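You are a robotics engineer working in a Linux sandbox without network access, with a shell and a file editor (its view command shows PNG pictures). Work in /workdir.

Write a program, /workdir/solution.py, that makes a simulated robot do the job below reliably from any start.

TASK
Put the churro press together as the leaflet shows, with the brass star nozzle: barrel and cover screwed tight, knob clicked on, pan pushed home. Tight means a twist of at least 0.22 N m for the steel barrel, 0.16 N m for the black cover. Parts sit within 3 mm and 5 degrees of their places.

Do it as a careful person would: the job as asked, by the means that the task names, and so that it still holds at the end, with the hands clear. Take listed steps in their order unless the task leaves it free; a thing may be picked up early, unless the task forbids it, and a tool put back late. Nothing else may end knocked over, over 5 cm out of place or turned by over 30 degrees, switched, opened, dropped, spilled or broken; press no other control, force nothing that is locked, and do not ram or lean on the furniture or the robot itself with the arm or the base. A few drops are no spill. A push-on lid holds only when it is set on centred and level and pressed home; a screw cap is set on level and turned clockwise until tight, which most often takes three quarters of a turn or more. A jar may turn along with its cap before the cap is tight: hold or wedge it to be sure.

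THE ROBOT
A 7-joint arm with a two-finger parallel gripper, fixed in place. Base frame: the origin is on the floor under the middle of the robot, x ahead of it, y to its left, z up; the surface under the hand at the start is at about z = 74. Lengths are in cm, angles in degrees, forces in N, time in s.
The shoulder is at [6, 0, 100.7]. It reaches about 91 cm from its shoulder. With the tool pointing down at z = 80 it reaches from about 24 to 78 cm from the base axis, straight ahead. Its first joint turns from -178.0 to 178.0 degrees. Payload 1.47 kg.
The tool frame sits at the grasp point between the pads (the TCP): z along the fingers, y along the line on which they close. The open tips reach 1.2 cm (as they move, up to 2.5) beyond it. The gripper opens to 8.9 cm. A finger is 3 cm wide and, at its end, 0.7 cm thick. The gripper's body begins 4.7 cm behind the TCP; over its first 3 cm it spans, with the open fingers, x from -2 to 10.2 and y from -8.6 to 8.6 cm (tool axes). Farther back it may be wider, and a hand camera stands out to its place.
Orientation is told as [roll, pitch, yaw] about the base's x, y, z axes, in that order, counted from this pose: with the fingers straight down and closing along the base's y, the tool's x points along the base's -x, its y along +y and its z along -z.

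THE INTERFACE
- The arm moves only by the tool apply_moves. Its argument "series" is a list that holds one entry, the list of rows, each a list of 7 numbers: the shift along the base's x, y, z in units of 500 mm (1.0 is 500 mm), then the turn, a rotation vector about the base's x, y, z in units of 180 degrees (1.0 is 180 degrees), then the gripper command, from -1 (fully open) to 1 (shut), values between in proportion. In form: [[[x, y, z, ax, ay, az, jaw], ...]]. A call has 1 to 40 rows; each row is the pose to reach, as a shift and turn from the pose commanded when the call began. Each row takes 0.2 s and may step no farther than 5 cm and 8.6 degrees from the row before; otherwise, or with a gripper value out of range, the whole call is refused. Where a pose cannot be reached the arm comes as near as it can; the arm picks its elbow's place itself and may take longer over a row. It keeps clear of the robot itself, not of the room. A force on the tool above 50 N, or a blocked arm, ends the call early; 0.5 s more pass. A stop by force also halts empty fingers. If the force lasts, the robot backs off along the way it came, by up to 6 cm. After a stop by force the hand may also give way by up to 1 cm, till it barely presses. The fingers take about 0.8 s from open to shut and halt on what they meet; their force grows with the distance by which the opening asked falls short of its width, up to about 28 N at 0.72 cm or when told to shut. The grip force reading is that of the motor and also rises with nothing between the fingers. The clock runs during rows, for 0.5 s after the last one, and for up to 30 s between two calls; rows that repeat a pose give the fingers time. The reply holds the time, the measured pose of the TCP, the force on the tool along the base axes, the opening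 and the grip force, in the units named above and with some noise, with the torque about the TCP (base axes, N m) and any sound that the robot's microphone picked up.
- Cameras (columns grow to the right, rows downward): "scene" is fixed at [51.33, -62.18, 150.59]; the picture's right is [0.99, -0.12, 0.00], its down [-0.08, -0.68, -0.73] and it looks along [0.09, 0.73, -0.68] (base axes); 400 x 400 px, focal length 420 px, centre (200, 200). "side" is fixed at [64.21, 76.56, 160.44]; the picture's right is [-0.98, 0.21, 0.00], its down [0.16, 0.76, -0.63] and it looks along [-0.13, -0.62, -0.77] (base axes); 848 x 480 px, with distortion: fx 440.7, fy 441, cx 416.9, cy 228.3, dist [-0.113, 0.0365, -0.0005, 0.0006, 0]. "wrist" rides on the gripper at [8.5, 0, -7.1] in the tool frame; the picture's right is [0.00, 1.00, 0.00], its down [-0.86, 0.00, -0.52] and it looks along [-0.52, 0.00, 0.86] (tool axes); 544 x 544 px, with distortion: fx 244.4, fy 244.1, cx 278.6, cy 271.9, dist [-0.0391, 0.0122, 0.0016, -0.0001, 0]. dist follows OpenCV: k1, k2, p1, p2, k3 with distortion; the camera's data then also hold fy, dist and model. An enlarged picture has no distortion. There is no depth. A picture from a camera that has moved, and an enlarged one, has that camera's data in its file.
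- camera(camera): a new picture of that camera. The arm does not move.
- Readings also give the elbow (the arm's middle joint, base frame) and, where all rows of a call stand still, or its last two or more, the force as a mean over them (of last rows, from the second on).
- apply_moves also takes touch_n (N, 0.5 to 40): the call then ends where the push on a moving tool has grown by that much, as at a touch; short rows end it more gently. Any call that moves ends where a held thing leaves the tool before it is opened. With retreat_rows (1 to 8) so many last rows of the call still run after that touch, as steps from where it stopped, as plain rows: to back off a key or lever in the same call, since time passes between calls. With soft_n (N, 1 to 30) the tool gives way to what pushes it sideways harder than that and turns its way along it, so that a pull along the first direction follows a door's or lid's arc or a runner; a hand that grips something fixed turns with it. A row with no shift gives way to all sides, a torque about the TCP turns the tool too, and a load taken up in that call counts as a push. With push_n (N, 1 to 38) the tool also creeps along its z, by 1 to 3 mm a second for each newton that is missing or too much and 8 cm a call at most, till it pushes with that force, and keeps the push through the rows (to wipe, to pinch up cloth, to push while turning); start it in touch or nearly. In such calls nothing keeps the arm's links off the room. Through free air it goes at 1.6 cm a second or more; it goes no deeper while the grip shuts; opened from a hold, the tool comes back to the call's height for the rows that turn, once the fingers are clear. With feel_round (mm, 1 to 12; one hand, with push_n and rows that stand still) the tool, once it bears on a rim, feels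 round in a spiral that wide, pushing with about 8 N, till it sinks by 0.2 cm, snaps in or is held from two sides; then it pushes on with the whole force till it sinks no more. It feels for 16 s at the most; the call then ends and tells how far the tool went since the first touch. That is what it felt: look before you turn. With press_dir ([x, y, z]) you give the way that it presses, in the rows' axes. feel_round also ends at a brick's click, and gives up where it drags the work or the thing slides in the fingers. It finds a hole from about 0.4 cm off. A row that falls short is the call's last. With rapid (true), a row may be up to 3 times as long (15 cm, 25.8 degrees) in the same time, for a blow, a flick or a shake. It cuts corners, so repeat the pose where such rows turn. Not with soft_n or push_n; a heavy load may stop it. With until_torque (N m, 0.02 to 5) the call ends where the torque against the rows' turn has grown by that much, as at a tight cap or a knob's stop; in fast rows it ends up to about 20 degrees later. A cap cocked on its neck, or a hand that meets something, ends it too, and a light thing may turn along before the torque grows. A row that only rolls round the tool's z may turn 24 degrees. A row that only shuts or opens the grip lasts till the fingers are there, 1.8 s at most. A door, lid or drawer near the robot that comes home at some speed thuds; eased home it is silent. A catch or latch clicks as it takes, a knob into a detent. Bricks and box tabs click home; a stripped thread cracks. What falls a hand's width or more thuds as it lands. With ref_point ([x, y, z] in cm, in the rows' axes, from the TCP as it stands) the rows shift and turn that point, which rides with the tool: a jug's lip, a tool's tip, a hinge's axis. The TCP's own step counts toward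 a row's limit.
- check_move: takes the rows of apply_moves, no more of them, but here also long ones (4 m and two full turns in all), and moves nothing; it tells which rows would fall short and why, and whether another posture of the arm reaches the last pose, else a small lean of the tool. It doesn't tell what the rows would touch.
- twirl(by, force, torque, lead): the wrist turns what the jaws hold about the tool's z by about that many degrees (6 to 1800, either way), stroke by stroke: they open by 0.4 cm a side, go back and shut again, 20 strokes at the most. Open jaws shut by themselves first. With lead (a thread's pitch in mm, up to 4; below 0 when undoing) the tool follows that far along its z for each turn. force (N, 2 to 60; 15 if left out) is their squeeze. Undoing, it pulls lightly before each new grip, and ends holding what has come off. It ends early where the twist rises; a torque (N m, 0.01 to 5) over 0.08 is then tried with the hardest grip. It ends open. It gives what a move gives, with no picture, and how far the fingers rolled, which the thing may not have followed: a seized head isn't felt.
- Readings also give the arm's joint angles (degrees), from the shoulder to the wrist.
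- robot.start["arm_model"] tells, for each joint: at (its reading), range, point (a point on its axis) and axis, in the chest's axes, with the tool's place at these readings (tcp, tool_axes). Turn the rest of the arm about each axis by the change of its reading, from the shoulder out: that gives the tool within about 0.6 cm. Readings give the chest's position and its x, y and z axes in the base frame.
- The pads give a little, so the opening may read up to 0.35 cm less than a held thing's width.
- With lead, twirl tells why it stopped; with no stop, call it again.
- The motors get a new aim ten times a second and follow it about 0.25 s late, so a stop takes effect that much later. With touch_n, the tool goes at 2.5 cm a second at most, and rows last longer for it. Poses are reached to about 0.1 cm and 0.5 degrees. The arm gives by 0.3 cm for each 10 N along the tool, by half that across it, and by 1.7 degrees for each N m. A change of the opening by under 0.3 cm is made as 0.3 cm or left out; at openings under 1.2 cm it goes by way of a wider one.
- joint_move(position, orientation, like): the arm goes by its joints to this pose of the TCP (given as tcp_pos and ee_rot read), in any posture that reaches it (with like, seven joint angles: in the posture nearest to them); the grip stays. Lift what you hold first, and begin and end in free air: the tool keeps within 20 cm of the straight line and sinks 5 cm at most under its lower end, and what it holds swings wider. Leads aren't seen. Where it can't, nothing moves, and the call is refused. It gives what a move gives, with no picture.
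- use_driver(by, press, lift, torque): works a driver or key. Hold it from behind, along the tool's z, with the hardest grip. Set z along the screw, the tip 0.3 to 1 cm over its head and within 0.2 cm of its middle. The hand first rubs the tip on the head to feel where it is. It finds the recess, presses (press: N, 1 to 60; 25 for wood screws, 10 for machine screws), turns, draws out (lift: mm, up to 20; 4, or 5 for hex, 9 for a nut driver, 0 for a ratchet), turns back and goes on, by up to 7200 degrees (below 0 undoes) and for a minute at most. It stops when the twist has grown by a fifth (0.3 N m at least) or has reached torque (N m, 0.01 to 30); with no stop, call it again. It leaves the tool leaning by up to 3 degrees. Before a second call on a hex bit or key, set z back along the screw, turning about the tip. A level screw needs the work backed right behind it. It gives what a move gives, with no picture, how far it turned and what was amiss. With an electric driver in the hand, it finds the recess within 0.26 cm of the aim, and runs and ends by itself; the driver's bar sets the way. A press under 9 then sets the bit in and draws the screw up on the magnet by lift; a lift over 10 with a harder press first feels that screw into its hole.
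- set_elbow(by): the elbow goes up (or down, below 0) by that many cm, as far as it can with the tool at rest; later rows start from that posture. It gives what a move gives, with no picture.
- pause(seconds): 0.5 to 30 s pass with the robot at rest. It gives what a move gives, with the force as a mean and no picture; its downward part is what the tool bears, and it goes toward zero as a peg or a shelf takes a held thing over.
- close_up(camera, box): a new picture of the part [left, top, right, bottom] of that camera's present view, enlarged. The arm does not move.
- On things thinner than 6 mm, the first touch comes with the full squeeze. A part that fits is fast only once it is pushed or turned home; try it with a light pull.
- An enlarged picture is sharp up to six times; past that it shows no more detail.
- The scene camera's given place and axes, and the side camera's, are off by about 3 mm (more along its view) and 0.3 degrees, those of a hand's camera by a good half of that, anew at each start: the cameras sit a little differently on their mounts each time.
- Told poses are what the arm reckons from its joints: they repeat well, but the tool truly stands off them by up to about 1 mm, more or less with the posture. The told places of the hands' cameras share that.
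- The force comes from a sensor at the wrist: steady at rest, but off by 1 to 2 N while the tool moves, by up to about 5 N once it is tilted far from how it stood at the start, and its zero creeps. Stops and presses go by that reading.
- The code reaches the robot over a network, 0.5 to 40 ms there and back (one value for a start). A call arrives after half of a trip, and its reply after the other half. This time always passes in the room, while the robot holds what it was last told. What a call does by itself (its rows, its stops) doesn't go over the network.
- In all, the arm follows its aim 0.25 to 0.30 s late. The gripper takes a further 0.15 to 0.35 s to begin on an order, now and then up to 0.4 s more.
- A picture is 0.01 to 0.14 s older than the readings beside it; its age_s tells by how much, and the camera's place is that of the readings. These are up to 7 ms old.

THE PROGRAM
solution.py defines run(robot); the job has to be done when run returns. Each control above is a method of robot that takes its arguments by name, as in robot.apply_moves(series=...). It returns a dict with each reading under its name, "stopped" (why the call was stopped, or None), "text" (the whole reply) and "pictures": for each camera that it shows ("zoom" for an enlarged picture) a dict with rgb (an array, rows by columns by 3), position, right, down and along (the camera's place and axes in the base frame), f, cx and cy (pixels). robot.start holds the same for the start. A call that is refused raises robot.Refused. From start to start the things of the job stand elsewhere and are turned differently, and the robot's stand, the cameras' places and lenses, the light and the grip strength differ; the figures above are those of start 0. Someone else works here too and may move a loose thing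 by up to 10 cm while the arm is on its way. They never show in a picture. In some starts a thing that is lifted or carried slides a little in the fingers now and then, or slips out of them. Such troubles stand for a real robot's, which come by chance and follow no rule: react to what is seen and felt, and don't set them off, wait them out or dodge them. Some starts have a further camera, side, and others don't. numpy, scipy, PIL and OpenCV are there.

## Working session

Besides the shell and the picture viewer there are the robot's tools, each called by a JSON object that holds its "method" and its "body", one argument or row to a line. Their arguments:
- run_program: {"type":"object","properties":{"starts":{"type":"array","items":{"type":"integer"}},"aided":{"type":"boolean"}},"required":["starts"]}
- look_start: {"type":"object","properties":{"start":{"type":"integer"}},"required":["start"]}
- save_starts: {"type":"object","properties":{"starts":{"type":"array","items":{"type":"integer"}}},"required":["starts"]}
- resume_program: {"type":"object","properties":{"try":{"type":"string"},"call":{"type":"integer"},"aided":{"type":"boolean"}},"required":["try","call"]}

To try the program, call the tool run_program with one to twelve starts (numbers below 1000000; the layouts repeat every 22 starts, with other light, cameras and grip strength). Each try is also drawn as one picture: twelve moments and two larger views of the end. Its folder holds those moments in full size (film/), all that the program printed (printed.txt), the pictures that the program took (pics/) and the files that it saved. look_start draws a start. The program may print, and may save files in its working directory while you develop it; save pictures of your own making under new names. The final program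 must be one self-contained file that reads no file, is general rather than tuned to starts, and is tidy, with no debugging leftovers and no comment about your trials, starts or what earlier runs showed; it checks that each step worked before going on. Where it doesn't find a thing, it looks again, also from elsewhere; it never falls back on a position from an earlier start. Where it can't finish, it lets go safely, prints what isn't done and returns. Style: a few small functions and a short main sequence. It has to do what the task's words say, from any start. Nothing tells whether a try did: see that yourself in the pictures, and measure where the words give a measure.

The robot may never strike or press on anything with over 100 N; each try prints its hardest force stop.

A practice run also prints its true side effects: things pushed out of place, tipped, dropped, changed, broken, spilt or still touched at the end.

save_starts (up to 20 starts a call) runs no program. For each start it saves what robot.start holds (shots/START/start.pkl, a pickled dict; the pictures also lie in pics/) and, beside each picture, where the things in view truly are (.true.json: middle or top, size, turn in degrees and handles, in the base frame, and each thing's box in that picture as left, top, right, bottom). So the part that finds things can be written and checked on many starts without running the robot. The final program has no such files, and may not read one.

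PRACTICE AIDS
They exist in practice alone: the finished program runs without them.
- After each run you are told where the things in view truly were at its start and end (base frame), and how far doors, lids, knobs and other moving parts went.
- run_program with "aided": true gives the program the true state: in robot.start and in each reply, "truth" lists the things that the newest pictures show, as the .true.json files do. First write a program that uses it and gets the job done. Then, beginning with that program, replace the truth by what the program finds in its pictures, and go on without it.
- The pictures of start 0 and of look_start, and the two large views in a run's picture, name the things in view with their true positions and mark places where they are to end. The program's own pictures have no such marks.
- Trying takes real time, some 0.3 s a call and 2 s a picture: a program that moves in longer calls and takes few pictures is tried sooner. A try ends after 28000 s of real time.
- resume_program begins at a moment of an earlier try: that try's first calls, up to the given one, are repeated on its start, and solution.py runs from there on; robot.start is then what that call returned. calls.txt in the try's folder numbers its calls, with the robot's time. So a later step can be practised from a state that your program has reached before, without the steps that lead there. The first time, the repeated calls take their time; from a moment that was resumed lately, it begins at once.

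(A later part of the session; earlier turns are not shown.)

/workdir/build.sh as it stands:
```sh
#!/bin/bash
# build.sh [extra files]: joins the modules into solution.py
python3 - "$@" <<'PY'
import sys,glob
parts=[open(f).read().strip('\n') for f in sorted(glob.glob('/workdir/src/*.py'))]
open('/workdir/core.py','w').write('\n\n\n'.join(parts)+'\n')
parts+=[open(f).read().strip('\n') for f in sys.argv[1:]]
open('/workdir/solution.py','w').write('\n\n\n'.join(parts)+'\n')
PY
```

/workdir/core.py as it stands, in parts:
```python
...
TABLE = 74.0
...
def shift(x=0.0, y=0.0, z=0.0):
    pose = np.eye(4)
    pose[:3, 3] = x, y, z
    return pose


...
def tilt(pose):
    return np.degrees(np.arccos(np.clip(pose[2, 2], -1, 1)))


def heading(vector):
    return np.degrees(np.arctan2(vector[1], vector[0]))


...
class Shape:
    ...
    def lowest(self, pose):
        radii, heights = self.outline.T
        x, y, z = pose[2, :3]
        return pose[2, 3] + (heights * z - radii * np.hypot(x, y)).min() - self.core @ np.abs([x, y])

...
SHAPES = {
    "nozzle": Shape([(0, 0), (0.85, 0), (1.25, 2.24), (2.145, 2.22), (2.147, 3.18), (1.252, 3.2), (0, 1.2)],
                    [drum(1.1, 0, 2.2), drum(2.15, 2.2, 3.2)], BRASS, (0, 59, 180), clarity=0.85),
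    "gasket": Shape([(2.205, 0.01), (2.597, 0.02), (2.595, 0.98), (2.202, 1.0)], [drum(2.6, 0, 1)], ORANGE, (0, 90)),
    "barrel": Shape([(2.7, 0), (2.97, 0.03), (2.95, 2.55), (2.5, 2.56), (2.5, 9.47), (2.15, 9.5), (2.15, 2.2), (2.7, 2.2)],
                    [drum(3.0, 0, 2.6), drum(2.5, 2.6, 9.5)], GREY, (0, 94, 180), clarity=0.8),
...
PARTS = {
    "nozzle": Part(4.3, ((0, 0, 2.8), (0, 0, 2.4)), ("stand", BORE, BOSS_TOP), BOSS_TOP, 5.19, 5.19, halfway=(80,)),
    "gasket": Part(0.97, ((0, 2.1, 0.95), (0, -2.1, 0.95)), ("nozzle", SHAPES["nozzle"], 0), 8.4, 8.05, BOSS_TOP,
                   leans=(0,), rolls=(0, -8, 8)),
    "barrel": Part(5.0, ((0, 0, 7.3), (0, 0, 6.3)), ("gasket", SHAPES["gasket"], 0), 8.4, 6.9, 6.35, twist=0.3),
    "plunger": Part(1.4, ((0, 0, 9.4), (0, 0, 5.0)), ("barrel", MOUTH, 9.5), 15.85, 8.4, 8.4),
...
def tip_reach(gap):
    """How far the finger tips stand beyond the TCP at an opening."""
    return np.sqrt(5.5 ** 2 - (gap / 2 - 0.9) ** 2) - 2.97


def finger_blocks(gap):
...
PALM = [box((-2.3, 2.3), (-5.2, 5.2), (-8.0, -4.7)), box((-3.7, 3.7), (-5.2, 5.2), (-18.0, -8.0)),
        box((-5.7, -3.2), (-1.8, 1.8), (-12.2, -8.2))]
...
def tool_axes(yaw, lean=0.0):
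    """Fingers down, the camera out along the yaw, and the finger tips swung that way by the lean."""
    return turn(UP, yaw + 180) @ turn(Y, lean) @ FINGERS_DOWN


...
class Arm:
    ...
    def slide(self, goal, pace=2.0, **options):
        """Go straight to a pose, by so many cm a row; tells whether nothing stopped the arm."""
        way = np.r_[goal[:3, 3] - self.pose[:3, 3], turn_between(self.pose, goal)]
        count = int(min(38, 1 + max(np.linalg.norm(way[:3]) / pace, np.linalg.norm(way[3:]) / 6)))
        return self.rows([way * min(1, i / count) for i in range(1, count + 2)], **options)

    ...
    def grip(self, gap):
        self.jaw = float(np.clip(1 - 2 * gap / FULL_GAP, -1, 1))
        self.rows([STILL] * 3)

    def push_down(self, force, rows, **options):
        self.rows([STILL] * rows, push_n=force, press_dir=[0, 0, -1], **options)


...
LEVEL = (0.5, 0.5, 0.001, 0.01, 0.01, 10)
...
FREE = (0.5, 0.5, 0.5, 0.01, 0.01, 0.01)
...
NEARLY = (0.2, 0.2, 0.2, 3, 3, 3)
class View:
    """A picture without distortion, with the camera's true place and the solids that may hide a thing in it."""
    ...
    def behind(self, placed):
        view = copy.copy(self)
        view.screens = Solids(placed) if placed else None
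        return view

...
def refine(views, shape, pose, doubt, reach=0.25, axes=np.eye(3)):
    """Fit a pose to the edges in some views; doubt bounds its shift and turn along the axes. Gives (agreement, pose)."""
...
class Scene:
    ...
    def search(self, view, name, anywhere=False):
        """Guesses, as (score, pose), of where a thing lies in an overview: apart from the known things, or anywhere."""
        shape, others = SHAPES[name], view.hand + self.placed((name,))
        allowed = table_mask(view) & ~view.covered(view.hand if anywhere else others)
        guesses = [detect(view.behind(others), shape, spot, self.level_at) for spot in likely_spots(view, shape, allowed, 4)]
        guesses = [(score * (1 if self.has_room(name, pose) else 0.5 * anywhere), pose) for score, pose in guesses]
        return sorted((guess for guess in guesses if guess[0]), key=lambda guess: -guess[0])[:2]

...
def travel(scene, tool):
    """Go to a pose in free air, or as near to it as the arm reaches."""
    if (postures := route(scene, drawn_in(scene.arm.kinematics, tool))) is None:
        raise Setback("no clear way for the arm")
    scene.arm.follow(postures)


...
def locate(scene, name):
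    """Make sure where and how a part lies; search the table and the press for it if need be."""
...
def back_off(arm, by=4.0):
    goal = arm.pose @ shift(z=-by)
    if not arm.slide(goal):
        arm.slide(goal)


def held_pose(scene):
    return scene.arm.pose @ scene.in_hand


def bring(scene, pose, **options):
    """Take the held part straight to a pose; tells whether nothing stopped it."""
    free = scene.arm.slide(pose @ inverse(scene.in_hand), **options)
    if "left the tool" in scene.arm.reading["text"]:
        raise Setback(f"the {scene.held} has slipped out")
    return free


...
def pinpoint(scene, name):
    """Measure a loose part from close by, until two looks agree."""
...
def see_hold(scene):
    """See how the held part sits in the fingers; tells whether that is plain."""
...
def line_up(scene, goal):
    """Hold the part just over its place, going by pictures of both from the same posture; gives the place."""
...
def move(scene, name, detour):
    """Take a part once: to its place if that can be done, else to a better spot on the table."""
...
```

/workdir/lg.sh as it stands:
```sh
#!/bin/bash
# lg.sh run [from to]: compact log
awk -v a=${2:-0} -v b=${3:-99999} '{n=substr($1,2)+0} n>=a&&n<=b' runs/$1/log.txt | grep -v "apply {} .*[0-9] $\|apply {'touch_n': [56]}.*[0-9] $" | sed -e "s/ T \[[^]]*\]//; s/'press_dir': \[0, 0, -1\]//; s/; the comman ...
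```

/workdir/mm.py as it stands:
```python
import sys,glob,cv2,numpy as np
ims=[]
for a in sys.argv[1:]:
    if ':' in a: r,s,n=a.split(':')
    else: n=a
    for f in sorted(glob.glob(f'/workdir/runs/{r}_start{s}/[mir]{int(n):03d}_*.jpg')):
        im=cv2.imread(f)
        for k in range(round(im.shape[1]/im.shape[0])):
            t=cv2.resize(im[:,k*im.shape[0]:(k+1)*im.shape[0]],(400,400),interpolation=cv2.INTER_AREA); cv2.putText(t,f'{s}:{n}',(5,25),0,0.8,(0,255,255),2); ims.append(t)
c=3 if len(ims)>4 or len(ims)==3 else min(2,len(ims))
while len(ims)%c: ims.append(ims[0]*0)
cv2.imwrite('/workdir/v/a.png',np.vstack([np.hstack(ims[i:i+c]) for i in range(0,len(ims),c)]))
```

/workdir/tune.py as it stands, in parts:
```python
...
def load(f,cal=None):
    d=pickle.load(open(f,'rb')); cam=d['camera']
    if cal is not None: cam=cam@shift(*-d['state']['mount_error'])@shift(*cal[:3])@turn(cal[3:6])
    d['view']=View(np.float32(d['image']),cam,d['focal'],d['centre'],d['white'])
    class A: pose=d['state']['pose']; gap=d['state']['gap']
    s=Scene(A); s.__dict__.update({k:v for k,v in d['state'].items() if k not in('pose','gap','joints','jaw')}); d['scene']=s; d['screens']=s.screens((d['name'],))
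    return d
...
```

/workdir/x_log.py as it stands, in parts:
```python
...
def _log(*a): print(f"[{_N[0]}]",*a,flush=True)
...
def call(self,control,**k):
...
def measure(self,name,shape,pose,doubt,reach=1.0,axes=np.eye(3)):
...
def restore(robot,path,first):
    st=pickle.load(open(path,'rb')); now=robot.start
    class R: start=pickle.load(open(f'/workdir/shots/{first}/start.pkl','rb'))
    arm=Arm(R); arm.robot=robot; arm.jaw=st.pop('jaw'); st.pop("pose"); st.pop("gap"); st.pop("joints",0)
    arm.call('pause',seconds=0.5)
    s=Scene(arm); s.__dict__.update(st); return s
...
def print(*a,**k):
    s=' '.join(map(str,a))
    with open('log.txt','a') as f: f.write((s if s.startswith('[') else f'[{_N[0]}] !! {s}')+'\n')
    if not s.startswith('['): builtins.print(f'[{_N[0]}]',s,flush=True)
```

```bash
cd /workdir && ./lg.sh 041_start32 0 57 | cut -c1-200; python3 mm.py 041:32:73 109 186 196 197 231
```

```text
[11] STOCK {'nozzle': (55.4, 11.5, 0, 0.61), 'gasket': (72.2, 36.4, 0, 0.66), 'barrel': (63.8, 49.0, 94, 0.53), 'plunger': (65.1, -3.8, 0, 0.66), 'cover': (45.7, 1.2, 0, 0.56)
[16] measure stand 1.09 at [65.88 10.51 80.85] d [-0.06 0.11 -0.54] 
[19] measure stand 1.09 at [65.5 10.34 80.86] d [-0.44 -0.07 -0.53] 
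[22] measure stand 1.09 at [65.67 9.93 80.87] d [-0.27 -0.48 -0.52] 
[26] measure stand 1.09 at [65.47 10.06 80.67] d [-0.47 -0.35 -0.72] turn [ 0. -0. 0.]
[31] measure stand 1.09 at [65.97 10.5 80.66] d [ 0.03 0.09 -0.73] 
[31] CAL [ 0.12 0.05 -0.5 ] [ 0.15 0.17 -0.04] [65.81 10.22 74. ] -0.13 leaflet [82.11 16.87]
[31] == move nozzle cpu 28 t 63.3
[36] inspect nozzle 0.50 mid [55.33 11.21 76.2 ] tilt 0 moved [-0.11 -0.26 -0. ] was 0
[36] PLAN nozzle cost 1.7 final True from [55.33 11.21 74.6 ] tilt 0 pick[lean 0 cam 15] put[lean 0 cam 15] goal [65.81 10.22 79.19] tcp [ 0. -0. 4.74] open 5.9
[41] measure nozzle 0.97 at [55.27 11.23 74.6 ] d [-0.06 0.03 -0. ] 
[46] apply {'touch_n': 15} [55.37 11.32 82.41] F [-0.3 -0.5 -1.4] gap 4.29 27.5 
[46] == fit nozzle cpu 30 t 84.1
[49] measure nozzle held 1.05 at [61.91 9.24 83.32] d [-0.06 -0.14 0.03] turn [-1.27 0.8 0. ]
[50] measure stand 1.09 at [65.81 10.22 81.39] d [ 0.01 -0. -0. ] turn [ 0. -0. 0.21]
[54] apply {'touch_n': 4} [66.02 10.09 83.95] F [-0.7 -0.1 0. ] gap 4.29 27.6 TOUCH
[54] set_on foot [0.02 0. 5.12]
[57] measure nozzle 1.03 at [65.85 10.19 79.06] d [ 0.02 -0.04 -0.13] turn [-0.05 -0.93 -0.05]
[57] == move gasket cpu 32 t 97.7
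```

View /workdir/v/a.png

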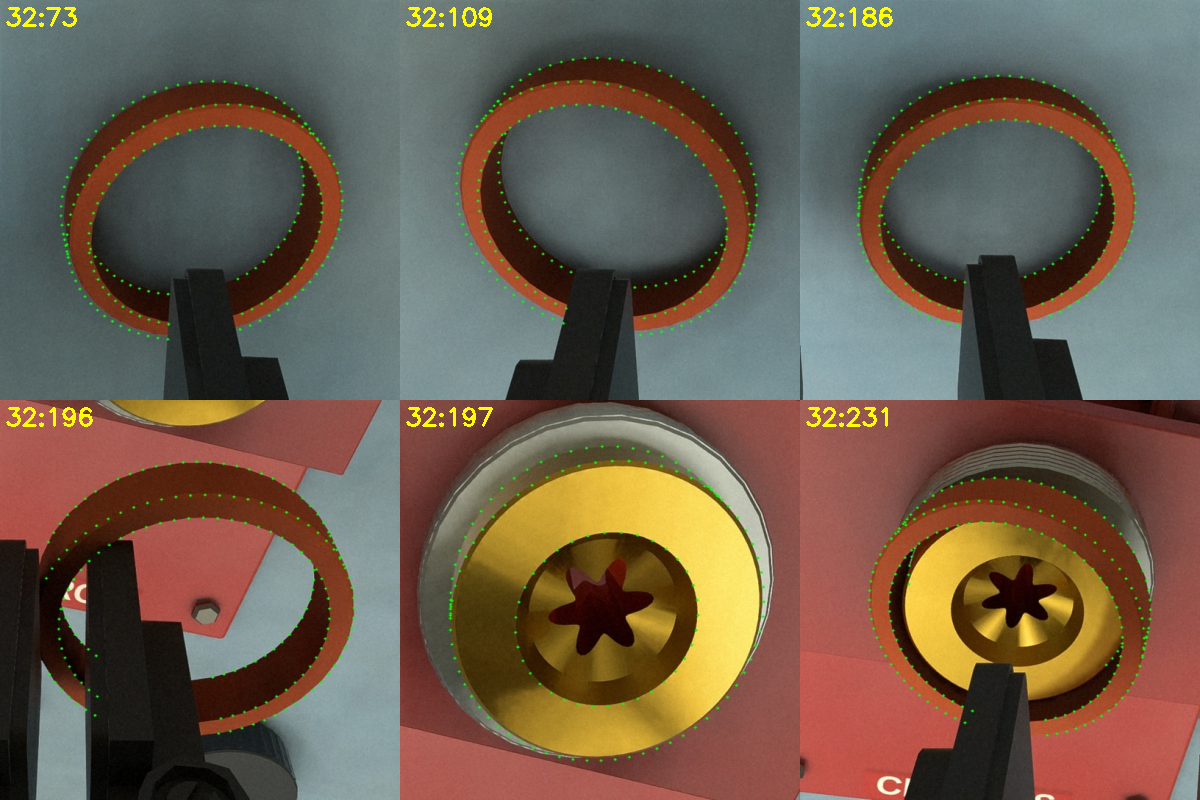

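```bash
cd /workdir && cat > t7.py <<'E'
import glob,re,numpy as np
num=lambda s:[float(x) for x in re.findall(r'-?\d+\.?\d*',s)]
for d in sorted(glob.glob('runs/039_*')+glob.glob('runs/041_*')):
    L=open(d+'/log.txt').read().split('\n'); o={}
    near=[num(l.split(' d ')[1])[2] for l in L if 'measure stand' in l][:5]
    cal=[l for l in L if 'CAL' in l][0]; c=num(cal.split('CAL')[1])
    feet=[num(l.split('foot')[1])[2] for l in L if 'set_on foot' in l or 'slide_in foot' in l]
    lows=[float(re.search(r'low (\S+)',l)[1]) for l in L if 'STUDY' in l]; lows=[x for x in lows if abs(x)<0.4]
    chk=[num(L[i].split(' d ')[1])[2] for i in range(len(L)-1) if 'measure' in L[i] and ('== move' in L[i+1])]
    print(d[-2:],'near %.2f far %.2f'%(np.mean(near[:3]),np.mean(near[3:])),'mz',c[2],'xy',np.round([c[6]-round(c[6]),c[7]-round(c[7])],2),'feet',feet,'low %.2f'%np.mean(lows),'chk',chk)
E
python3 t7.py
```

```text
17 near -0.16 far -0.32 mz -0.19 xy [ 0.09 -0.18] feet [5.14, 7.86, 6.98, 8.24, 15.33, 18.85, 20.4, 0.61] low -0.11 chk [-0.1, -0.06, -0.04, 0.0, -0.03, -0.05, 0.01]
20 near 0.12 far -0.04 mz 0.1 xy [ 0.15 -0.01] feet [5.19, 8.06, 6.97, 8.38, 15.43, 18.95, 20.49, 0.74] low -0.14 chk [-0.0, 0.02, 0.04, 0.02, 0.03, 0.01, 0.03]
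22 near 0.15 far -0.17 mz 0.06 xy [-0.1   0.12] feet [5.19, 8.0, 7.01, 8.37, 15.39, 18.94, 20.48, 0.72] low -0.12 chk [-0.01, 0.01, 0.03, 0.06, 0.07, 0.03, 0.1]
23 near -0.22 far -0.41 mz -0.24 xy [-0.13  0.06] feet [5.15, 7.85, 6.88, 8.29, 15.35, 18.9, 20.45, 0.67] low -0.14 chk [-0.05, -0.09, -0.03, 0.0, -0.03, -0.08, 0.02]
24 near -0.11 far -0.25 mz -0.09 xy [0.07 0.09] feet [5.29, 7.68, 6.97, 8.28, 15.35, 18.88, 20.47, 0.61] low -0.21 chk [-0.07, -0.07, -0.03, -0.01, -0.01, -0.06, 0.02]
25 near -0.25 far -0.41 mz -0.24 xy [0.01 0.12] feet [5.12, 8.14, 6.95, 8.33, 15.34, 18.87, 20.44, 0.75] low -0.10 chk [-0.09, -0.08, -0.05, -0.05, -0.02, -0.05, -0.01]
26 near -0.16 far -0.35 mz -0.15 xy [-0.1  -0.17] feet [5.13, 7.83, 6.88, 8.3, 15.39, 18.88, 20.45, 0.62] low -0.16 chk [-0.06, -0.07, -0.05, 0.08, 0.03, -0.05, 0.04]
27 near 0.12 far -0.05 mz 0.06 xy [-0.08  0.09] feet [5.18, 7.89, 6.91, 8.3, 15.36, 18.9, 20.47, 0.59] low -0.19 chk [-0.02, -0.04, 0.07, 0.05, 0.03, -0.0, 0.07]
28 near -0.07 far -0.29 mz -0.06 xy [-0.17  0.06] feet [5.19, 7.78, 6.94, 8.29, 15.34, 18.88, 20.47, 0.67] low -0.13 chk [-0.06, -0.04, -0.0, -0.0, -0.02, -0.01, 0.01]
29 near -0.20 far -0.38 mz -0.21 xy [ 0.03 -0.11] feet [5.17, 7.89, 6.97, 8.33, 15.36, 18.83, 20.15, 0.9] low -0.10 chk [-0.06, 0.01, 0.01, 0.02, 0.03, 0.01, 0.04]
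30 near 0.05 far -0.11 mz 0.13 xy [ 0.05 -0.14] feet [5.21, 7.89, 6.97, 8.36, 15.39, 18.93, 20.43, 0.71] low -0.07 chk [-0.0, -0.02, 0.04, 0.04, 0.09, 0.04, 0.08]
31 near -0.14 far -0.29 mz -0.08 xy [-0.16 -0.11] feet [5.14, 7.99, 6.88, 8.29, 15.36, 18.86, 20.44, 0.81] low -0.22 chk [-0.06, -0.07, -0.03, 0.0, 0.0, -0.05, 0.03]
32 near -0.53 far -0.72 mz -0.5 xy [-0.19  0.22] feet [5.12, 7.82] low -0.26 chk [-0.13]
33 near 0.28 far 0.22 mz 0.28 xy [0.22 0.08] feet [5.24, 8.03, 6.99, 8.34, 15.4, 18.94, 20.54, 0.76] low -0.02 chk [0.02, 0.01, 0.04, 0.11, 0.09, 0.05, 0.12]
34 near -0.23 far -0.33 mz -0.2 xy [0.02 0.03] feet [5.2, 7.92, 6.89, 8.29, 15.33, 18.87, 20.44, 0.61] low -0.18 chk [-0.07, -0.1, -0.02, 0.0, -0.02, -0.06, 0.01]
35 near -0.13 far -0.26 mz -0.03 xy [-0.01  0.16] feet [5.2, 7.81, 6.99, 8.36, 15.38, 18.9, 20.5, 0.72] low -0.19 chk [-0.02, 0.0, 0.04, 0.08, 0.04, -0.04, 0.04]
36 near 0.23 far 0.08 mz 0.19 xy [ 0.08 -0.12] feet [5.18, 8.01, 6.96, 8.35, 15.41, 18.96, 20.49, 0.71] low -0.12 chk [-0.03, 0.0, 0.01, 0.03, 0.03, 0.02, 0.1]
37 near -0.44 far -0.56 mz -0.36 xy [0.06 0.04] feet [5.15, 7.87, 6.94, 8.24, 15.29, 18.87, 20.46, 0.61] low -0.18 chk [-0.1, -0.1, -0.07, -0.02, -0.07, -0.06, -0.01]
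```

```bash
cd /workdir && cat > t8.py <<'E'
from core import *
import glob,pickle,re
np.set_printoptions(suppress=True,precision=2,linewidth=200)
for d in sorted(glob.glob('runs/039_*')+glob.glob('runs/041_*')):
    out=[]
    for f in sorted(glob.glob(d+'/m*.pkl')):
        m=pickle.load(open(f,'rb')); n=m['name']
        if n in('gasket','disc','cover','nozzle') and m['state']['held'] is None and m['doubt']==LEVEL and SHAPES[n].lowest(m['fit'])<74.7:
            v=View(m['image'].astype(np.float32),m['camera'],m['focal'],m['centre'],m['white'])
            v=v.behind([(m['state']['pose'],PALM+finger_blocks(m['state']['gap']))])
            a,p=refine([v],SHAPES[n],m['fit'],FREE,0.15); a,p=refine([v],SHAPES[n],p,FREE,0.1)
            out.append(f"{n[:2]} r{np.hypot(*p[:2,3]):.0f} {p[2,3]-m['fit'][2,3]:+.2f}")
    print(d[-2:],' | '.join(out))
E
python3 t8.py
```

```text
17 no r75 -0.09 | no r75 -0.12 | no r53 -0.10 | ga r66 -0.09 | co r77 -0.02 | di r52 -0.05
20 no r66 +0.00 | ga r85 -0.02 | ga r83 -0.02 | ga r83 -0.05 | ga r83 -0.03 | ga r54 -0.01 | co r77 +0.03 | di r56 +0.01
22 no r75 -0.07 | ga r78 -0.03 | co r68 +0.05 | di r58 +0.05
23 di r85 -0.08 | no r52 -0.11 | ga r82 -0.07 | ga r50 -0.11 | co r45 -0.03 | di r54 -0.07
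24 no r84 -0.29 | no r38 -0.03 | ga r82 -0.09 | ga r53 -0.04 | co r46 -0.00 | di r56 -0.05
25 no r52 -0.09 | ga r82 -0.06 | ga r54 -0.07 | co r79 -0.01 | co r53 -0.01 | di r45 -0.06
26 no r67 -0.15 | ga r74 -0.08 | co r76 -0.03 | di r53 -0.04
27 no r40 -0.04 | ga r68 -0.05 | co r77 +0.01 | di r52 -0.03
28 no r60 -0.15 | ga r76 -0.09 | co r57 +0.01 | di r76 -0.03
29 no r70 -0.08 | ga r53 -0.05 | co r77 +0.00 | co r54 +0.02 | di r74 -0.01
30 no r67 +0.01 | ga r79 -0.03 | co r50 +0.06 | di r61 +0.03 | di r62 +0.04
31 no r66 -0.21 | ga r68 -0.10 | co r76 -0.02 | di r55 -0.03
32 no r56 -0.12 | ga r81 -0.18 | ga r81 -0.19 | ga r82 -0.19 | ga r55 -0.11
33 no r60 -0.02 | ga r79 +0.01 | co r66 -0.07 | co r65 +0.02 | di r44 +0.02
34 no r85 -0.32 | ga r47 -0.09 | co r74 -0.03 | di r45 -0.07
35 no r44 -0.03 | ga r58 -0.03 | co r62 +0.04 | di r68 -0.01
36 no r90 -0.21 | no r54 -0.03 | no r55 -0.01 | no r55 +0.00 | ga r79 -0.03 | co r60 +0.03 | di r76 +0.03
37 no r75 -0.20 | ga r46 -0.10 | co r48 -0.05 | di r65 -0.07
```

```bash
cd /workdir && cat > x_t.py <<'E'
def run(robot):
    scene=restore(robot,'/workdir/runs/041_start32/s057.pkl',32); _N[0]=58; _S[0]=scene; arm=scene.arm
    locate(scene,'gasket')
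    g=scene.loose['gasket']; b=heading(g[:,3])
    tool=shift(*g[:2,3],TABLE+0.3)@tool_axes(b,20)@shift(-0.9,0,-tip_reach(5.2)-0.15)
    arm.grip(7); travel(scene,tool@shift(z=-4)); pinpoint(scene,'gasket')
    g=scene.loose['gasket']
    tool=shift(*g[:2,3],TABLE+0.3)@tool_axes(b,20)@shift(-0.9,0,-tip_reach(5.2)-0.15)
    arm.slide(tool,touch_n=5)
    for gap in (5.2,4.9,4.6,4.0,3.0,0):
        arm.grip(gap); arm.call('pause',seconds=0.5)
        scene.measure('gasket',SHAPES['gasket'],g,NEARLY)
    arm.slide(shift(z=5)@arm.pose); scene.measure('gasket',SHAPES['gasket'],shift(z=5)@g,NEARLY)
    arm.slide(shift(z=-5)@arm.pose,touch_n=4); arm.grip(7); back_off(arm); scene.measure('gasket',SHAPES['gasket'],g,NEARLY)
E
./build.sh x_log.py x_t.py
```

```text
(no output)
```

{"method": "resume_program", "body": {
  "try": "041_start32",
  "call": 57
}}

```text
start 32: the program ran to its end; ended at 141 s after 41 calls; force stops 1, the hardest at 78 N; side effects: none; picture: runs/042_start32/film.png
truly, at the start (base frame, cm): brass star nozzle middle [55.5, 11.0, 76.2], turned 86.0 degrees; orange gasket middle [72.4, 36.3, 74.5], turned 148.0 degrees; white plunger middle [65.3, -4.4, 80.5], turned 19.0 degrees; wooden palm disc middle [71.9, -20.8, 74.7], turned 170.0 degrees; steel drip pan middle [54.1, -15.2, 74.9], turned -16.0 degrees; steel barrel middle [63.8, 49.0, 76.8], turned -165.0 degrees; black cover middle [45.6, 0.7, 74.8], turned 17.0 degrees; red knob middle [47.1, 10.2, 75.1], turned 38.0 degrees; plain steel nozzle middle [58.0, 28.2, 76.0], turned -90.0 degrees
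truly, at the end (base frame, cm): brass star nozzle middle [66.1, 10.0, 80.8], turned 86.0 degrees; orange gasket middle [72.5, 36.3, 74.5], turned 152.0 degrees; white plunger middle [65.3, -4.4, 80.5], turned 19.0 degrees; wooden palm disc middle [71.9, -20.8, 74.7], turned 170.0 degrees; steel drip pan middle [54.1, -15.2, 74.9], turned -16.0 degrees; steel barrel middle [63.8, 49.0, 76.8], turned -165.0 degrees; black cover middle [45.6, 0.7, 74.8], turned 17.0 degrees; red knob middle [47.1, 10.2, 75.1], turned 38.0 degrees; nozzle block middle [58.0, 32.0, 75.3], turned -90.0 degrees; plain steel nozzle middle [58.0, 28.2, 76.0], turned -90.0 degrees; leaflet middle [91.8, 16.6, 87.3], turned -87.0 degrees
```

```bash
cd /workdir && cat runs/042_start32/log.txt | cut -c1-220; python3 mm.py $(ls runs/042_start32/m*.jpg | sed 's/.*\/m0*\([0-9]*\)_.*/042:32:\1/')
```

```text
[1] pause {'seconds': 0.5} [66.01 10.06 86.5 ] F [-0.3 -0.1 -0.2] T [ 0.01 -0.05 -0.02] gap 5.88 0.1 
[67]   inspect gasket 0.44 mid [72.01 36.52 74.49] tilt 0 moved [-0.17  0.11 -0.  ] was 0
[68] apply {} [62.71 31.63 91.3 ] F [-0.3 -0.1 -0.3] T [-0.01 -0.05  0.01] gap 6.99 0.1 
[73]   measure gasket  0.74 at [72.12 36.54 73.99] d [ 0.11  0.02 -0.  ] turn [-0.  0.  0.]
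[74] apply {'touch_n': 5} [70.71 35.75 76.23] F [-0.3 -0.1 -0.3] T [ 0.01 -0.05  0.  ] gap 6.99 0.1 
[75] apply {} [70.74 35.81 76.45] F [-0.5  0.3  2.2] T [0.1  0.01 0.01] gap 5.19 0.5 
[76] pause {'seconds': 0.5} [70.74 35.81 76.45] F [-0.6  0.4  2.3] T [0.08 0.01 0.  ] gap 5.19 0.8 
[77]   measure gasket  1.04 at [71.99 36.63 73.82] d [-0.13  0.09 -0.17] turn [ 0.01 -0.15  0.  ]
[78] apply {} [70.69 35.77 76.49] F [-0.8 -0.3  3.3] T [ 0.   -0.04  0.  ] gap 4.95 1.1 
[79] pause {'seconds': 0.5} [70.7  35.78 76.48] F [-0.6 -0.2  3.2] T [-0.01 -0.04  0.  ] gap 5.01 1.5 
[80]   measure gasket  0.91 at [71.96 36.56 73.6 ] d [-0.15  0.02 -0.39] turn [-0.32  1.52 -0.  ]
[81] apply {} [70.7  35.74 76.54] F [-1.  -0.3  4.4] T [-0.05  0.   -0.02] gap 4.47 1.8 
[82] pause {'seconds': 0.5} [70.7  35.74 76.54] F [-1.1 -0.2  4.3] T [-0.07 -0.02 -0.02] gap 4.44 2.2 
[83]   measure gasket  0.80 at [72.12 36.34 73.79] d [ 0.01 -0.21 -0.2 ] turn [ 0.38  0.66 -0.  ]
[84] apply {} [70.73 35.73 76.61] F [-0.6  0.1  4.3] T [-0.02 -0.11  0.  ] gap 3.87 2.8 
[85] pause {'seconds': 0.5} [70.73 35.73 76.61] F [-0.7 -0.1  5.3] T [-0.03 -0.06 -0.01] gap 3.84 2.2 
[86]   measure gasket  0.73 at [72.12 36.55 74.  ] d [0.   0.01 0.01] turn [-0.67  0.61  0.  ]
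[87] apply {} [70.69 35.74 76.66] F [-1.7 -0.5  6.1] T [-0.05  0.    0.  ] gap 3.0 4.2 
[88] pause {'seconds': 0.5} [70.7  35.75 76.66] F [-1.6 -0.4  6.5] T [-0.04  0.01  0.03] gap 3.0 3.8 
[89]   measure gasket  0.66 at [72.61 35.79 74.  ] d [ 0.49 -0.74  0.01] turn [-1.11 -0.14  0.  ]
[90] apply {} [70.73 35.77 76.75] F [-1.1  0.4  2.8] T [-0.04 -0.11 -0.03] gap 2.49 25.4 
[91] pause {'seconds': 0.5} [70.63 35.64 76.68] F [-0.8 -1.4  2.6] T [-0.01  0.02  0.03] gap 2.37 23.4 stops so far: 1, the hardest at 78 N | stopped: the force on the tool passed its limit at 78 N (the readings are from
[92]   measure gasket  0.62 at [72.47 35.83 74.07] d [ 0.34 -0.71  0.08] turn [-0.14 -0.35  0.  ]
[94]   measure gasket  0.56 at [71.81 37.23 79.09] d [-0.31  0.7   0.1 ] turn [-0.82  0.42  0.  ]
[95] apply {'touch_n': 4} [70.73 35.75 76.74] F [-0.4  0.1 -0.2] T [-0.02 -0.06 -0.02] gap 2.37 26.2 stops so far: 1, the hardest at 78 N
[96] apply {} [70.73 35.75 76.73] F [-0.4 -0.3  0.1] T [ 0.02 -0.02  0.  ] gap 6.99 0.0 stops so far: 1, the hardest at 78 N
[98]   measure gasket  1.08 at [72.18 36.49 73.8 ] d [ 0.06 -0.05 -0.19] turn [ 0.04 -0.27  0.  ]
```

View /workdir/v/a.png

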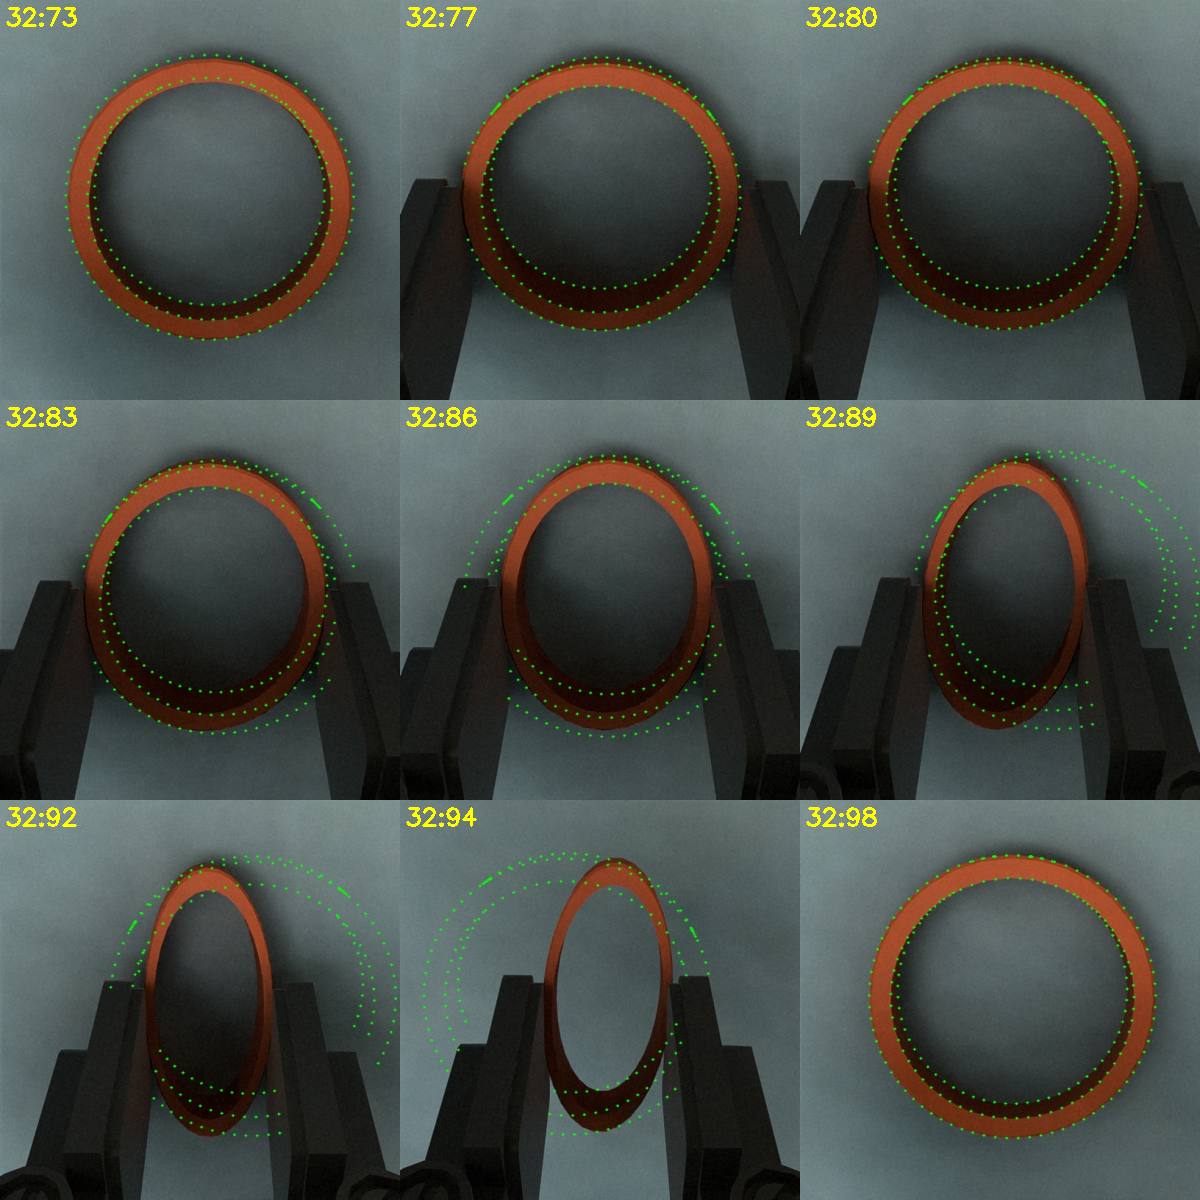

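```bash
cd /workdir && cat > t9.py <<'E'
import glob,re,numpy as np,collections
num=lambda s:[float(x) for x in re.findall(r'-?\d+\.?\d*',s)]
R=collections.defaultdict(list)
for d in sorted(glob.glob('runs/036_*')+glob.glob('runs/039_*')+glob.glob('runs/041_*')):
    L=open(d+'/log.txt').read().split('\n'); name=None
    for l in L:
        if '== fit' in l: name=l.split()[3]; ev=[]
        elif name and "'touch_n': 4}" in l: ev.append('T%.2f'%num(l.split('} ')[1])[2])
        elif name and 'feel_round' in l: ev.append('F'+str(num(l.split('first touch')[1])[:3] if 'first touch' in l else l[-60:]))
        elif name and ('set_on foot' in l or '!!' in l): R[name].append((d[5:],ev,l.split('foot')[-1])); name=None
for n,v in R.items():
    if n in('barrel','cover'): 
        print(n,len(v),[x for x in v if len(x[1])>2][:10]); continue
    print(n,len(v))
    for x in v:
        if len(x[1])>1: print('   ',*x)
E
python3 t9.py | cut -c1-600
```

```text
nozzle 28
    036_start16 ['T84.29', 'F[-0.07, 0.08, -0.03]']  [-0.    0.06  5.41]
gasket 24
    036_start14 ['T85.41', 'F[-0.12, -0.03, -0.48]']  [0.13 0.03 7.9 ]
    036_start16 ['T85.42', 'F[-0.23, -0.08, -0.26]']  [-0.2   0.01  7.75]
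    036_start17 ['T85.42', 'F[-0.32, -0.17, -0.48]']  [-0.16 -0.08  7.8 ]
    036_start18 ['T85.36', 'F[-0.04, 0.21, -0.51]']  [0.01 0.18 7.89]
    036_start21 ['T85.41', 'F[-0.12, -0.12, -0.13]']  [-0.04 -0.19  7.9 ]
    039_start17 ['T85.38', 'F[-0.12, 0.35, -0.49]']  [-0.13  0.2   7.86]
    039_start22 ['T85.28', 'F[-0.25, -0.11, -0.22]']  [-0.21 -0.03  8.  ]
    039_start23 ['T85.37', 'F[-0.26, -0.09, -0.5]']  [-0.21 -0.09  7.85]
    039_start24 ['T85.55', 'F[-0.33, 0.17, -0.69]']  [-0.18  0.1   7.68]
    041_start26 ['T85.23', 'F[-0.21, -0.25, -0.33]']  [ 0.02 -0.18  7.83]
    041_start27 ['T85.24', 'F[-0.11, -0.01, -0.37]']  [-0.06 -0.02  7.89]
    041_start28 ['T85.42', 'F[-0.17, 0.13, -0.59]']  [0.07 0.11 7.78]
    041_start29 ['T85.36', 'F[-0.14, 0.19, -0.2]']  [-0.04  0.14  7.89]
    041_start30 ['T85.28', 'F[-0.25, -0.2, -0.31]']  [-0.17 -0.15  7.89]
    041_start32 ['T85.33', 'F[-0.34, 0.42, -0.54]']  [-0.18  0.22  7.82]
    041_start33 ['T85.34', 'F[-0.18, 0.0, -0.4]']  [-0.09 -0.12  8.03]
    041_start34 ['T85.34', 'F[-0.01, 0.12, -0.41]']  [0.04 0.11 7.92]
    041_start35 ['T85.34', 'F[-0.29, 0.06, -0.51]']  [-0.21  0.08  7.81]
    041_start36 ['T85.29', 'F[-0.28, -0.19, -0.03]']  [-0.11 -0.13  8.01]
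    041_start37 ['T85.28', 'F[-0.18, 0.17, -0.42]']  [-0.17  0.1   7.87]
barrel 29 [('036_start14', ['T90.43', 'F[-0.06, 0.3, -0.99]', 'F[-0.23, -0.1, -0.44]'], ' [-0.02 -0.02  6.98]'), ('036_start20', ['T91.26', 'F[-0.16, -0.14, -0.16]', 'F[0.05, -1.19, -0.69]', 'T91.23', 'F[0.49, -0.76, -0.53]', 'F[0.19, 0.2, -0.18]', 'T91.02', 'F[-0.13, -0.07, -0.11]', 'F[-0.12, -0.49, -0.26]', 'T91.00', 'F[-0.28, -0.34, -0.63]', 'F[0.24, 0.14, 0.01]'], '[219] !! Setback: the barrel does not go on.'), ('036_start20', ['T91.06', 'F[-0.29, -0.33, -0.62]', 'F[-0.29, -0.08, -0.06]', 'T90.91', 'F[-0.28, -0.96, -0.58]', 'F[0.14, 0.08, -0.08]', 'T91.02', 'F[-0.09, -0.81, -0.51]', 'F[-0
plunger 25
    036_start16 ['T102.80', 'F[0.19, 0.09, 0.01]', 'F[0.08, -0.12, -0.02]'] [283] !! Setback: the plunger has slipped.
    039_start24 ['T100.04', 'F[-0.02, -0.14, 0.0]']  [ 0.19 -0.07  8.28]
cover 24 []
disc 24
knob 23
    039_start17 ['T98.02', 'F[-0.08, -0.02, -0.9]']  [ 0.05 -0.01 20.4 ]
pan 29
```

```bash
cd /workdir && cat > x_t.py <<'E'
def set_on(scene, goal):
    arm=scene.arm
    place=line_up(scene,goal)
    bring(scene,shift(-4,0,2.3)@place)
    a,seen=scene.measure('nozzle',SHAPES['nozzle'],scene.fitted['nozzle'],FREE,0.5)
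    see_hold(scene); _log('FREE',seen[:3,3],place[:3,3])
    place=shift(*seen[:2,3]-place[:2,3])@place
    for dx,dy in [(0,0),(0.1,0),(-0.1,0),(0,0.1),(0,-0.1),(0.2,0),(-0.2,0),(0,0.2),(0,-0.2)]:
        p=shift(dx,dy)@place
        for above in (1.0,0.4,0.3): bring(scene,shift(z=0.35+above)@p,pace=1.5)
        at=(held_pose(scene)-place)[:3,3]
        bring(scene,shift(z=-0.6)@p,pace=0.1,touch_n=2)
        z1=(held_pose(scene)-place)[:3,3]
        arm.push_down(8,8); F=np.array(arm.reading['ft_force']); z2=(held_pose(scene)-place)[:3,3]
        a,q=scene.measure('gasket',SHAPES['gasket'],held_pose(scene),(0.3,0.3,0.3,6,6,1),0.5)
        _log('RES',(dx,dy),'at',at,'touch',z1,'push',z2,'F',F,'seen %.2f'%a,(q-place)[:3,3],'tilt %.1f'%tilt(q))
        bring(scene,shift(z=1.5)@held_pose(scene),pace=0.5); bring(scene,shift(-4,0,2.3)@place); see_hold(scene)
    raise SystemExit
def run(robot):
    cfg=open('/workdir/res.txt').read().split()
    scene=restore(robot,f'/workdir/runs/{cfg[0]}/s{int(cfg[1]):03d}.pkl',int(cfg[0].split('start')[1])); _N[0]=int(cfg[1])+1
    try: move(scene,'gasket',6)
    except SystemExit: pass
E
echo "041_start32 168" > res.txt; ./build.sh x_log.py x_t.py
```

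```text
(no output)
```

{"method": "resume_program", "body": {
  "try": "041_start32",
  "call": 168
}}

```text
start 32: the program ran to its end; ended at 407 s after 117 calls; force stops 0; side effects: ch gasket is still touched; picture: runs/043_start32/film.png
truly, at the start (base frame, cm): brass star nozzle middle [55.5, 11.0, 76.2], turned 86.0 degrees; orange gasket middle [72.4, 36.3, 74.5], turned 148.0 degrees; white plunger middle [65.3, -4.4, 80.5], turned 19.0 degrees; wooden palm disc middle [71.9, -20.8, 74.7], turned 170.0 degrees; steel drip pan middle [54.1, -15.2, 74.9], turned -16.0 degrees; steel barrel middle [63.8, 49.0, 76.8], turned -165.0 degrees; black cover middle [45.6, 0.7, 74.8], turned 17.0 degrees; red knob middle [47.1, 10.2, 75.1], turned 38.0 degrees; plain steel nozzle middle [58.0, 28.2, 76.0], turned -90.0 degrees
truly, at the end (base frame, cm): brass star nozzle middle [66.0, 10.0, 80.8], turned 85.0 degrees; orange gasket middle [62.1, 10.0, 85.0], turned 124.0 degrees; white plunger middle [65.3, -4.4, 80.5], turned 19.0 degrees; wooden palm disc middle [71.9, -20.8, 74.7], turned 170.0 degrees; steel drip pan middle [54.1, -15.2, 74.9], turned -16.0 degrees; steel barrel middle [63.8, 49.0, 76.8], turned -165.0 degrees; black cover middle [45.6, 0.7, 74.8], turned 17.0 degrees; red knob middle [47.1, 10.2, 75.1], turned 38.0 degrees; plain steel nozzle middle [58.0, 28.2, 76.0], turned -90.0 degrees; nozzle block middle [58.0, 32.0, 75.3], turned -90.0 degrees; leaflet middle [91.8, 16.6, 87.3], turned -87.0 degrees
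```

```bash
cd /workdir && grep "RES\|FREE\|held\|!!" runs/043_start32/log.txt | cut -c1-220
```

```text
[197]   measure gasket held 1.01 at [61.8   9.28 84.29] d [-0.14 -0.1   0.11] turn [-0.61  0.38  0.  ]
[204]   measure gasket held 1.01 at [61.89 10.22 84.35] d [ 0.01 -0.01 -0.02] turn [-0.    0.07 -0.  ]
[204] FREE [65.86 10.19 79.1 ] [65.89 10.2  82.05]
[210]   measure gasket held 0.99 at [65.91 10.15 82.25] d [-0.01  0.01 -0.02] turn [-0.15  0.06 -0.  ]
[210] RES (0, 0) at [-0.01 -0.06  0.63] touch [ 0.02 -0.02  0.21] push [ 0.06 -0.04  0.22] F [-3.8 -1.1  7.7] seen 0.99 [ 0.05 -0.03  0.2 ] tilt 0.1
[213]   measure gasket held 1.01 at [61.85 10.16 84.36] d [ 0.    0.03 -0.02] turn [-0.06 -0.14  0.  ]
[219]   measure gasket held 1.01 at [65.99 10.22 82.26] d [-0.02  0.   -0.02] turn [-0.04  0.11 -0.  ]
[219] RES (0.1, 0) at [ 0.04 -0.01  0.61] touch [ 0.08 -0.    0.21] push [0.15 0.03 0.23] F [-2.6 -1.   8.9] seen 1.01 [0.12 0.03 0.21] tilt 0.3
[222]   measure gasket held 1.01 at [61.81 10.19 84.37] d [-0.   -0.04  0.01] turn [-0.2  -0.04  0.  ]
[228]   measure gasket held 1.01 at [65.83 10.15 81.9 ] d [-0.02 -0.06  0.03] turn [-0.39 -0.15 -0.  ]
[228] RES (-0.1, 0) at [-0.   -0.03  0.61] touch [-0.1  -0.04  0.21] push [-0.02  0.03 -0.18] F [-1.8 -0.3  7.4] seen 1.01 [-0.04 -0.04 -0.15] tilt 0.8
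[231]   measure gasket held 1.02 at [61.87 10.18 84.37] d [-0.02 -0.01 -0.02] turn [-0.22 -0.02  0.  ]
[237]   measure gasket held 1.00 at [65.96 10.37 82.27] d [ 0.01 -0.03  0.01] turn [-0.15  0.02 -0.  ]
[237] RES (0, 0.1) at [-0.    0.19  0.62] touch [-0.01  0.19  0.2 ] push [0.09 0.21 0.21] F [-2.3 -0.7  8.7] seen 1.00 [0.1  0.18 0.22] tilt 0.1
[240]   measure gasket held 1.02 at [61.88 10.17 84.44] d [ 0.03  0.03 -0.05] turn [-0.23 -0.11  0.  ]
[246]   measure gasket held 1.01 at [65.94 10.1  82.27] d [-0.02  0.02 -0.01] turn [-0.16  0.04 -0.  ]
[246] RES (0, -0.1) at [ 0.06 -0.17  0.58] touch [ 0.04 -0.12  0.24] push [ 0.1  -0.1   0.23] F [-1.2 -0.2  7.1] seen 1.01 [ 0.08 -0.09  0.22] tilt 0.2
[249]   measure gasket held 1.02 at [61.8  10.25 84.37] d [-0.04 -0.01  0.  ] turn [-0.22 -0.11  0.  ]
[255]   measure gasket held 1.00 at [66.16 10.2  82.27] d [-0.01 -0.01 -0.01] turn [-0.04 -0.03 -0.  ]
[255] RES (0.2, 0) at [0.2  0.   0.65] touch [ 0.23 -0.02  0.26] push [0.31 0.01 0.23] F [-1.9 -0.8  8.5] seen 1.00 [0.3  0.01 0.22] tilt 0.3
[258]   measure gasket held 1.02 at [61.88 10.12 84.35] d [0.03 0.   0.03] turn [ 0.01 -0.05  0.  ]
[264]   measure gasket held 1.02 at [65.79 10.18 81.94] d [-0.02 -0.02  0.  ] turn [-0.34  0.05 -0.  ]
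[264] RES (-0.2, 0) at [-0.22  0.06  0.62] touch [-0.18 -0.03  0.1 ] push [-0.06  0.02 -0.12] F [-2.6 -0.7  7.3] seen 1.02 [-0.07 -0.01 -0.11] tilt 0.6
[267]   measure gasket held 1.02 at [61.74 10.25 84.41] d [-0.01 -0.   -0.04] turn [-0.13 -0.01 -0.  ]
[273]   measure gasket held 1.01 at [65.99 10.38 82.25] d [-0.02  0.   -0.03] turn [-0.18  0.07 -0.  ]
[273] RES (0, 0.2) at [0.02 0.18 0.66] touch [0.01 0.17 0.23] push [0.15 0.19 0.23] F [-2.1 -0.7  8.5] seen 1.01 [0.13 0.19 0.2 ] tilt 0.4
[276]   measure gasket held 1.00 at [61.86 10.19 84.38] d [-0.01 -0.02  0.03] turn [-0.12 -0.05  0.  ]
[282]   measure gasket held 1.03 at [66.03 10.01 82.28] d [ 0.02 -0.01  0.  ] turn [-0.07  0.03 -0.  ]
[282] RES (0, -0.2) at [-0.07 -0.19  0.65] touch [ 0.03 -0.17  0.21] push [ 0.15 -0.16  0.22] F [-2.1 -0.7  7. ] seen 1.03 [ 0.17 -0.17  0.23] tilt 0.1
[285]   measure gasket held 1.04 at [61.8  10.16 84.36] d [ 0.01  0.04 -0.05] turn [-0.14 -0.03 -0.  ]
```

```bash
cd /workdir && cat > t10.py <<'E'
from core import *
import glob,pickle,re,collections
np.set_printoptions(suppress=True,precision=2,linewidth=200)
R=collections.defaultdict(list)
for d in sorted(glob.glob('runs/039_*')+glob.glob('runs/041_*')):
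    for f in sorted(glob.glob(d+'/m*.pkl')):
        m=pickle.load(open(f,'rb')); n=m['name']; st=m['state']; h=st['held']
        if h and n!=h:
            sh=PARTS[h].mate[1]
            v=View(m['image'].astype(np.float32),m['camera'],m['focal'],m['centre'],m['white'])
            v=v.behind([(st['pose'],PALM+finger_blocks(st['gap'])),(st['pose']@st['in_hand'],SHAPES[h].blocks)])
            a,p=refine([v],sh,m['fit'],FREE,0.15); a,p=refine([v],sh,p,FREE,0.1)
            R[h].append(np.r_[int(d[-2:]),(p-m['fit'])[:3,3],st['mount_error'][2,3]])
for h,v in R.items():
    v=np.array(v); print(h,'mean',v[:,1:4].mean(0),'sd',v[:,1:4].std(0),'corr with mz %.2f'%np.corrcoef(v[:,3],v[:,4])[0,1],'z',v[:,3])
E
python3 t10.py
```

```text
nozzle mean [-0.   -0.   -0.02] sd [0.01 0.   0.04] corr with mz 0.79 z [-0.04  0.02  0.02 -0.02 -0.05 -0.03 -0.05  0.02  0.   -0.01  0.   -0.06 -0.08  0.07 -0.08  0.01 -0.01 -0.05]
gasket mean [-0.   -0.   -0.02] sd [0.01 0.01 0.04] corr with mz 0.94 z [-0.05  0.02  0.02 -0.08 -0.03 -0.04 -0.03  0.02 -0.04 -0.03 -0.01 -0.03 -0.11  0.06 -0.06 -0.    0.03 -0.07]
barrel mean [-0.   -0.   -0.06] sd [0.   0.   0.04] corr with mz 0.73 z [-0.12 -0.04 -0.   -0.12 -0.06 -0.08 -0.1  -0.06 -0.06 -0.01 -0.01 -0.08 -0.02 -0.1  -0.03 -0.04 -0.12]
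plunger mean [ 0.   -0.    0.01] sd [0.   0.   0.04] corr with mz 0.87 z [-0.02  0.04  0.07 -0.03 -0.02 -0.02 -0.03  0.03 -0.02  0.02  0.02  0.01  0.07 -0.03  0.02  0.06 -0.05]
cover mean [ 0.   -0.    0.02] sd [0.01 0.   0.03] corr with mz 0.88 z [-0.02  0.05  0.08 -0.03  0.01  0.   -0.    0.05  0.02  0.02  0.03 -0.02  0.07 -0.01  0.03  0.05 -0.03]
disc mean [-0.   -0.   -0.01] sd [0.01 0.   0.06] corr with mz 0.78 z [-0.08  0.    0.01 -0.07  0.03 -0.08 -0.07  0.09 -0.02 -0.04  0.04  0.06  0.05 -0.1  -0.02  0.05 -0.05]
knob mean [0.01 0.   0.04] sd [0.02 0.   0.05] corr with mz 0.77 z [-0.02  0.09  0.04 -0.01  0.05  0.01  0.    0.09  0.05  0.05  0.04 -0.01  0.13 -0.    0.11  0.1   0.01]
```

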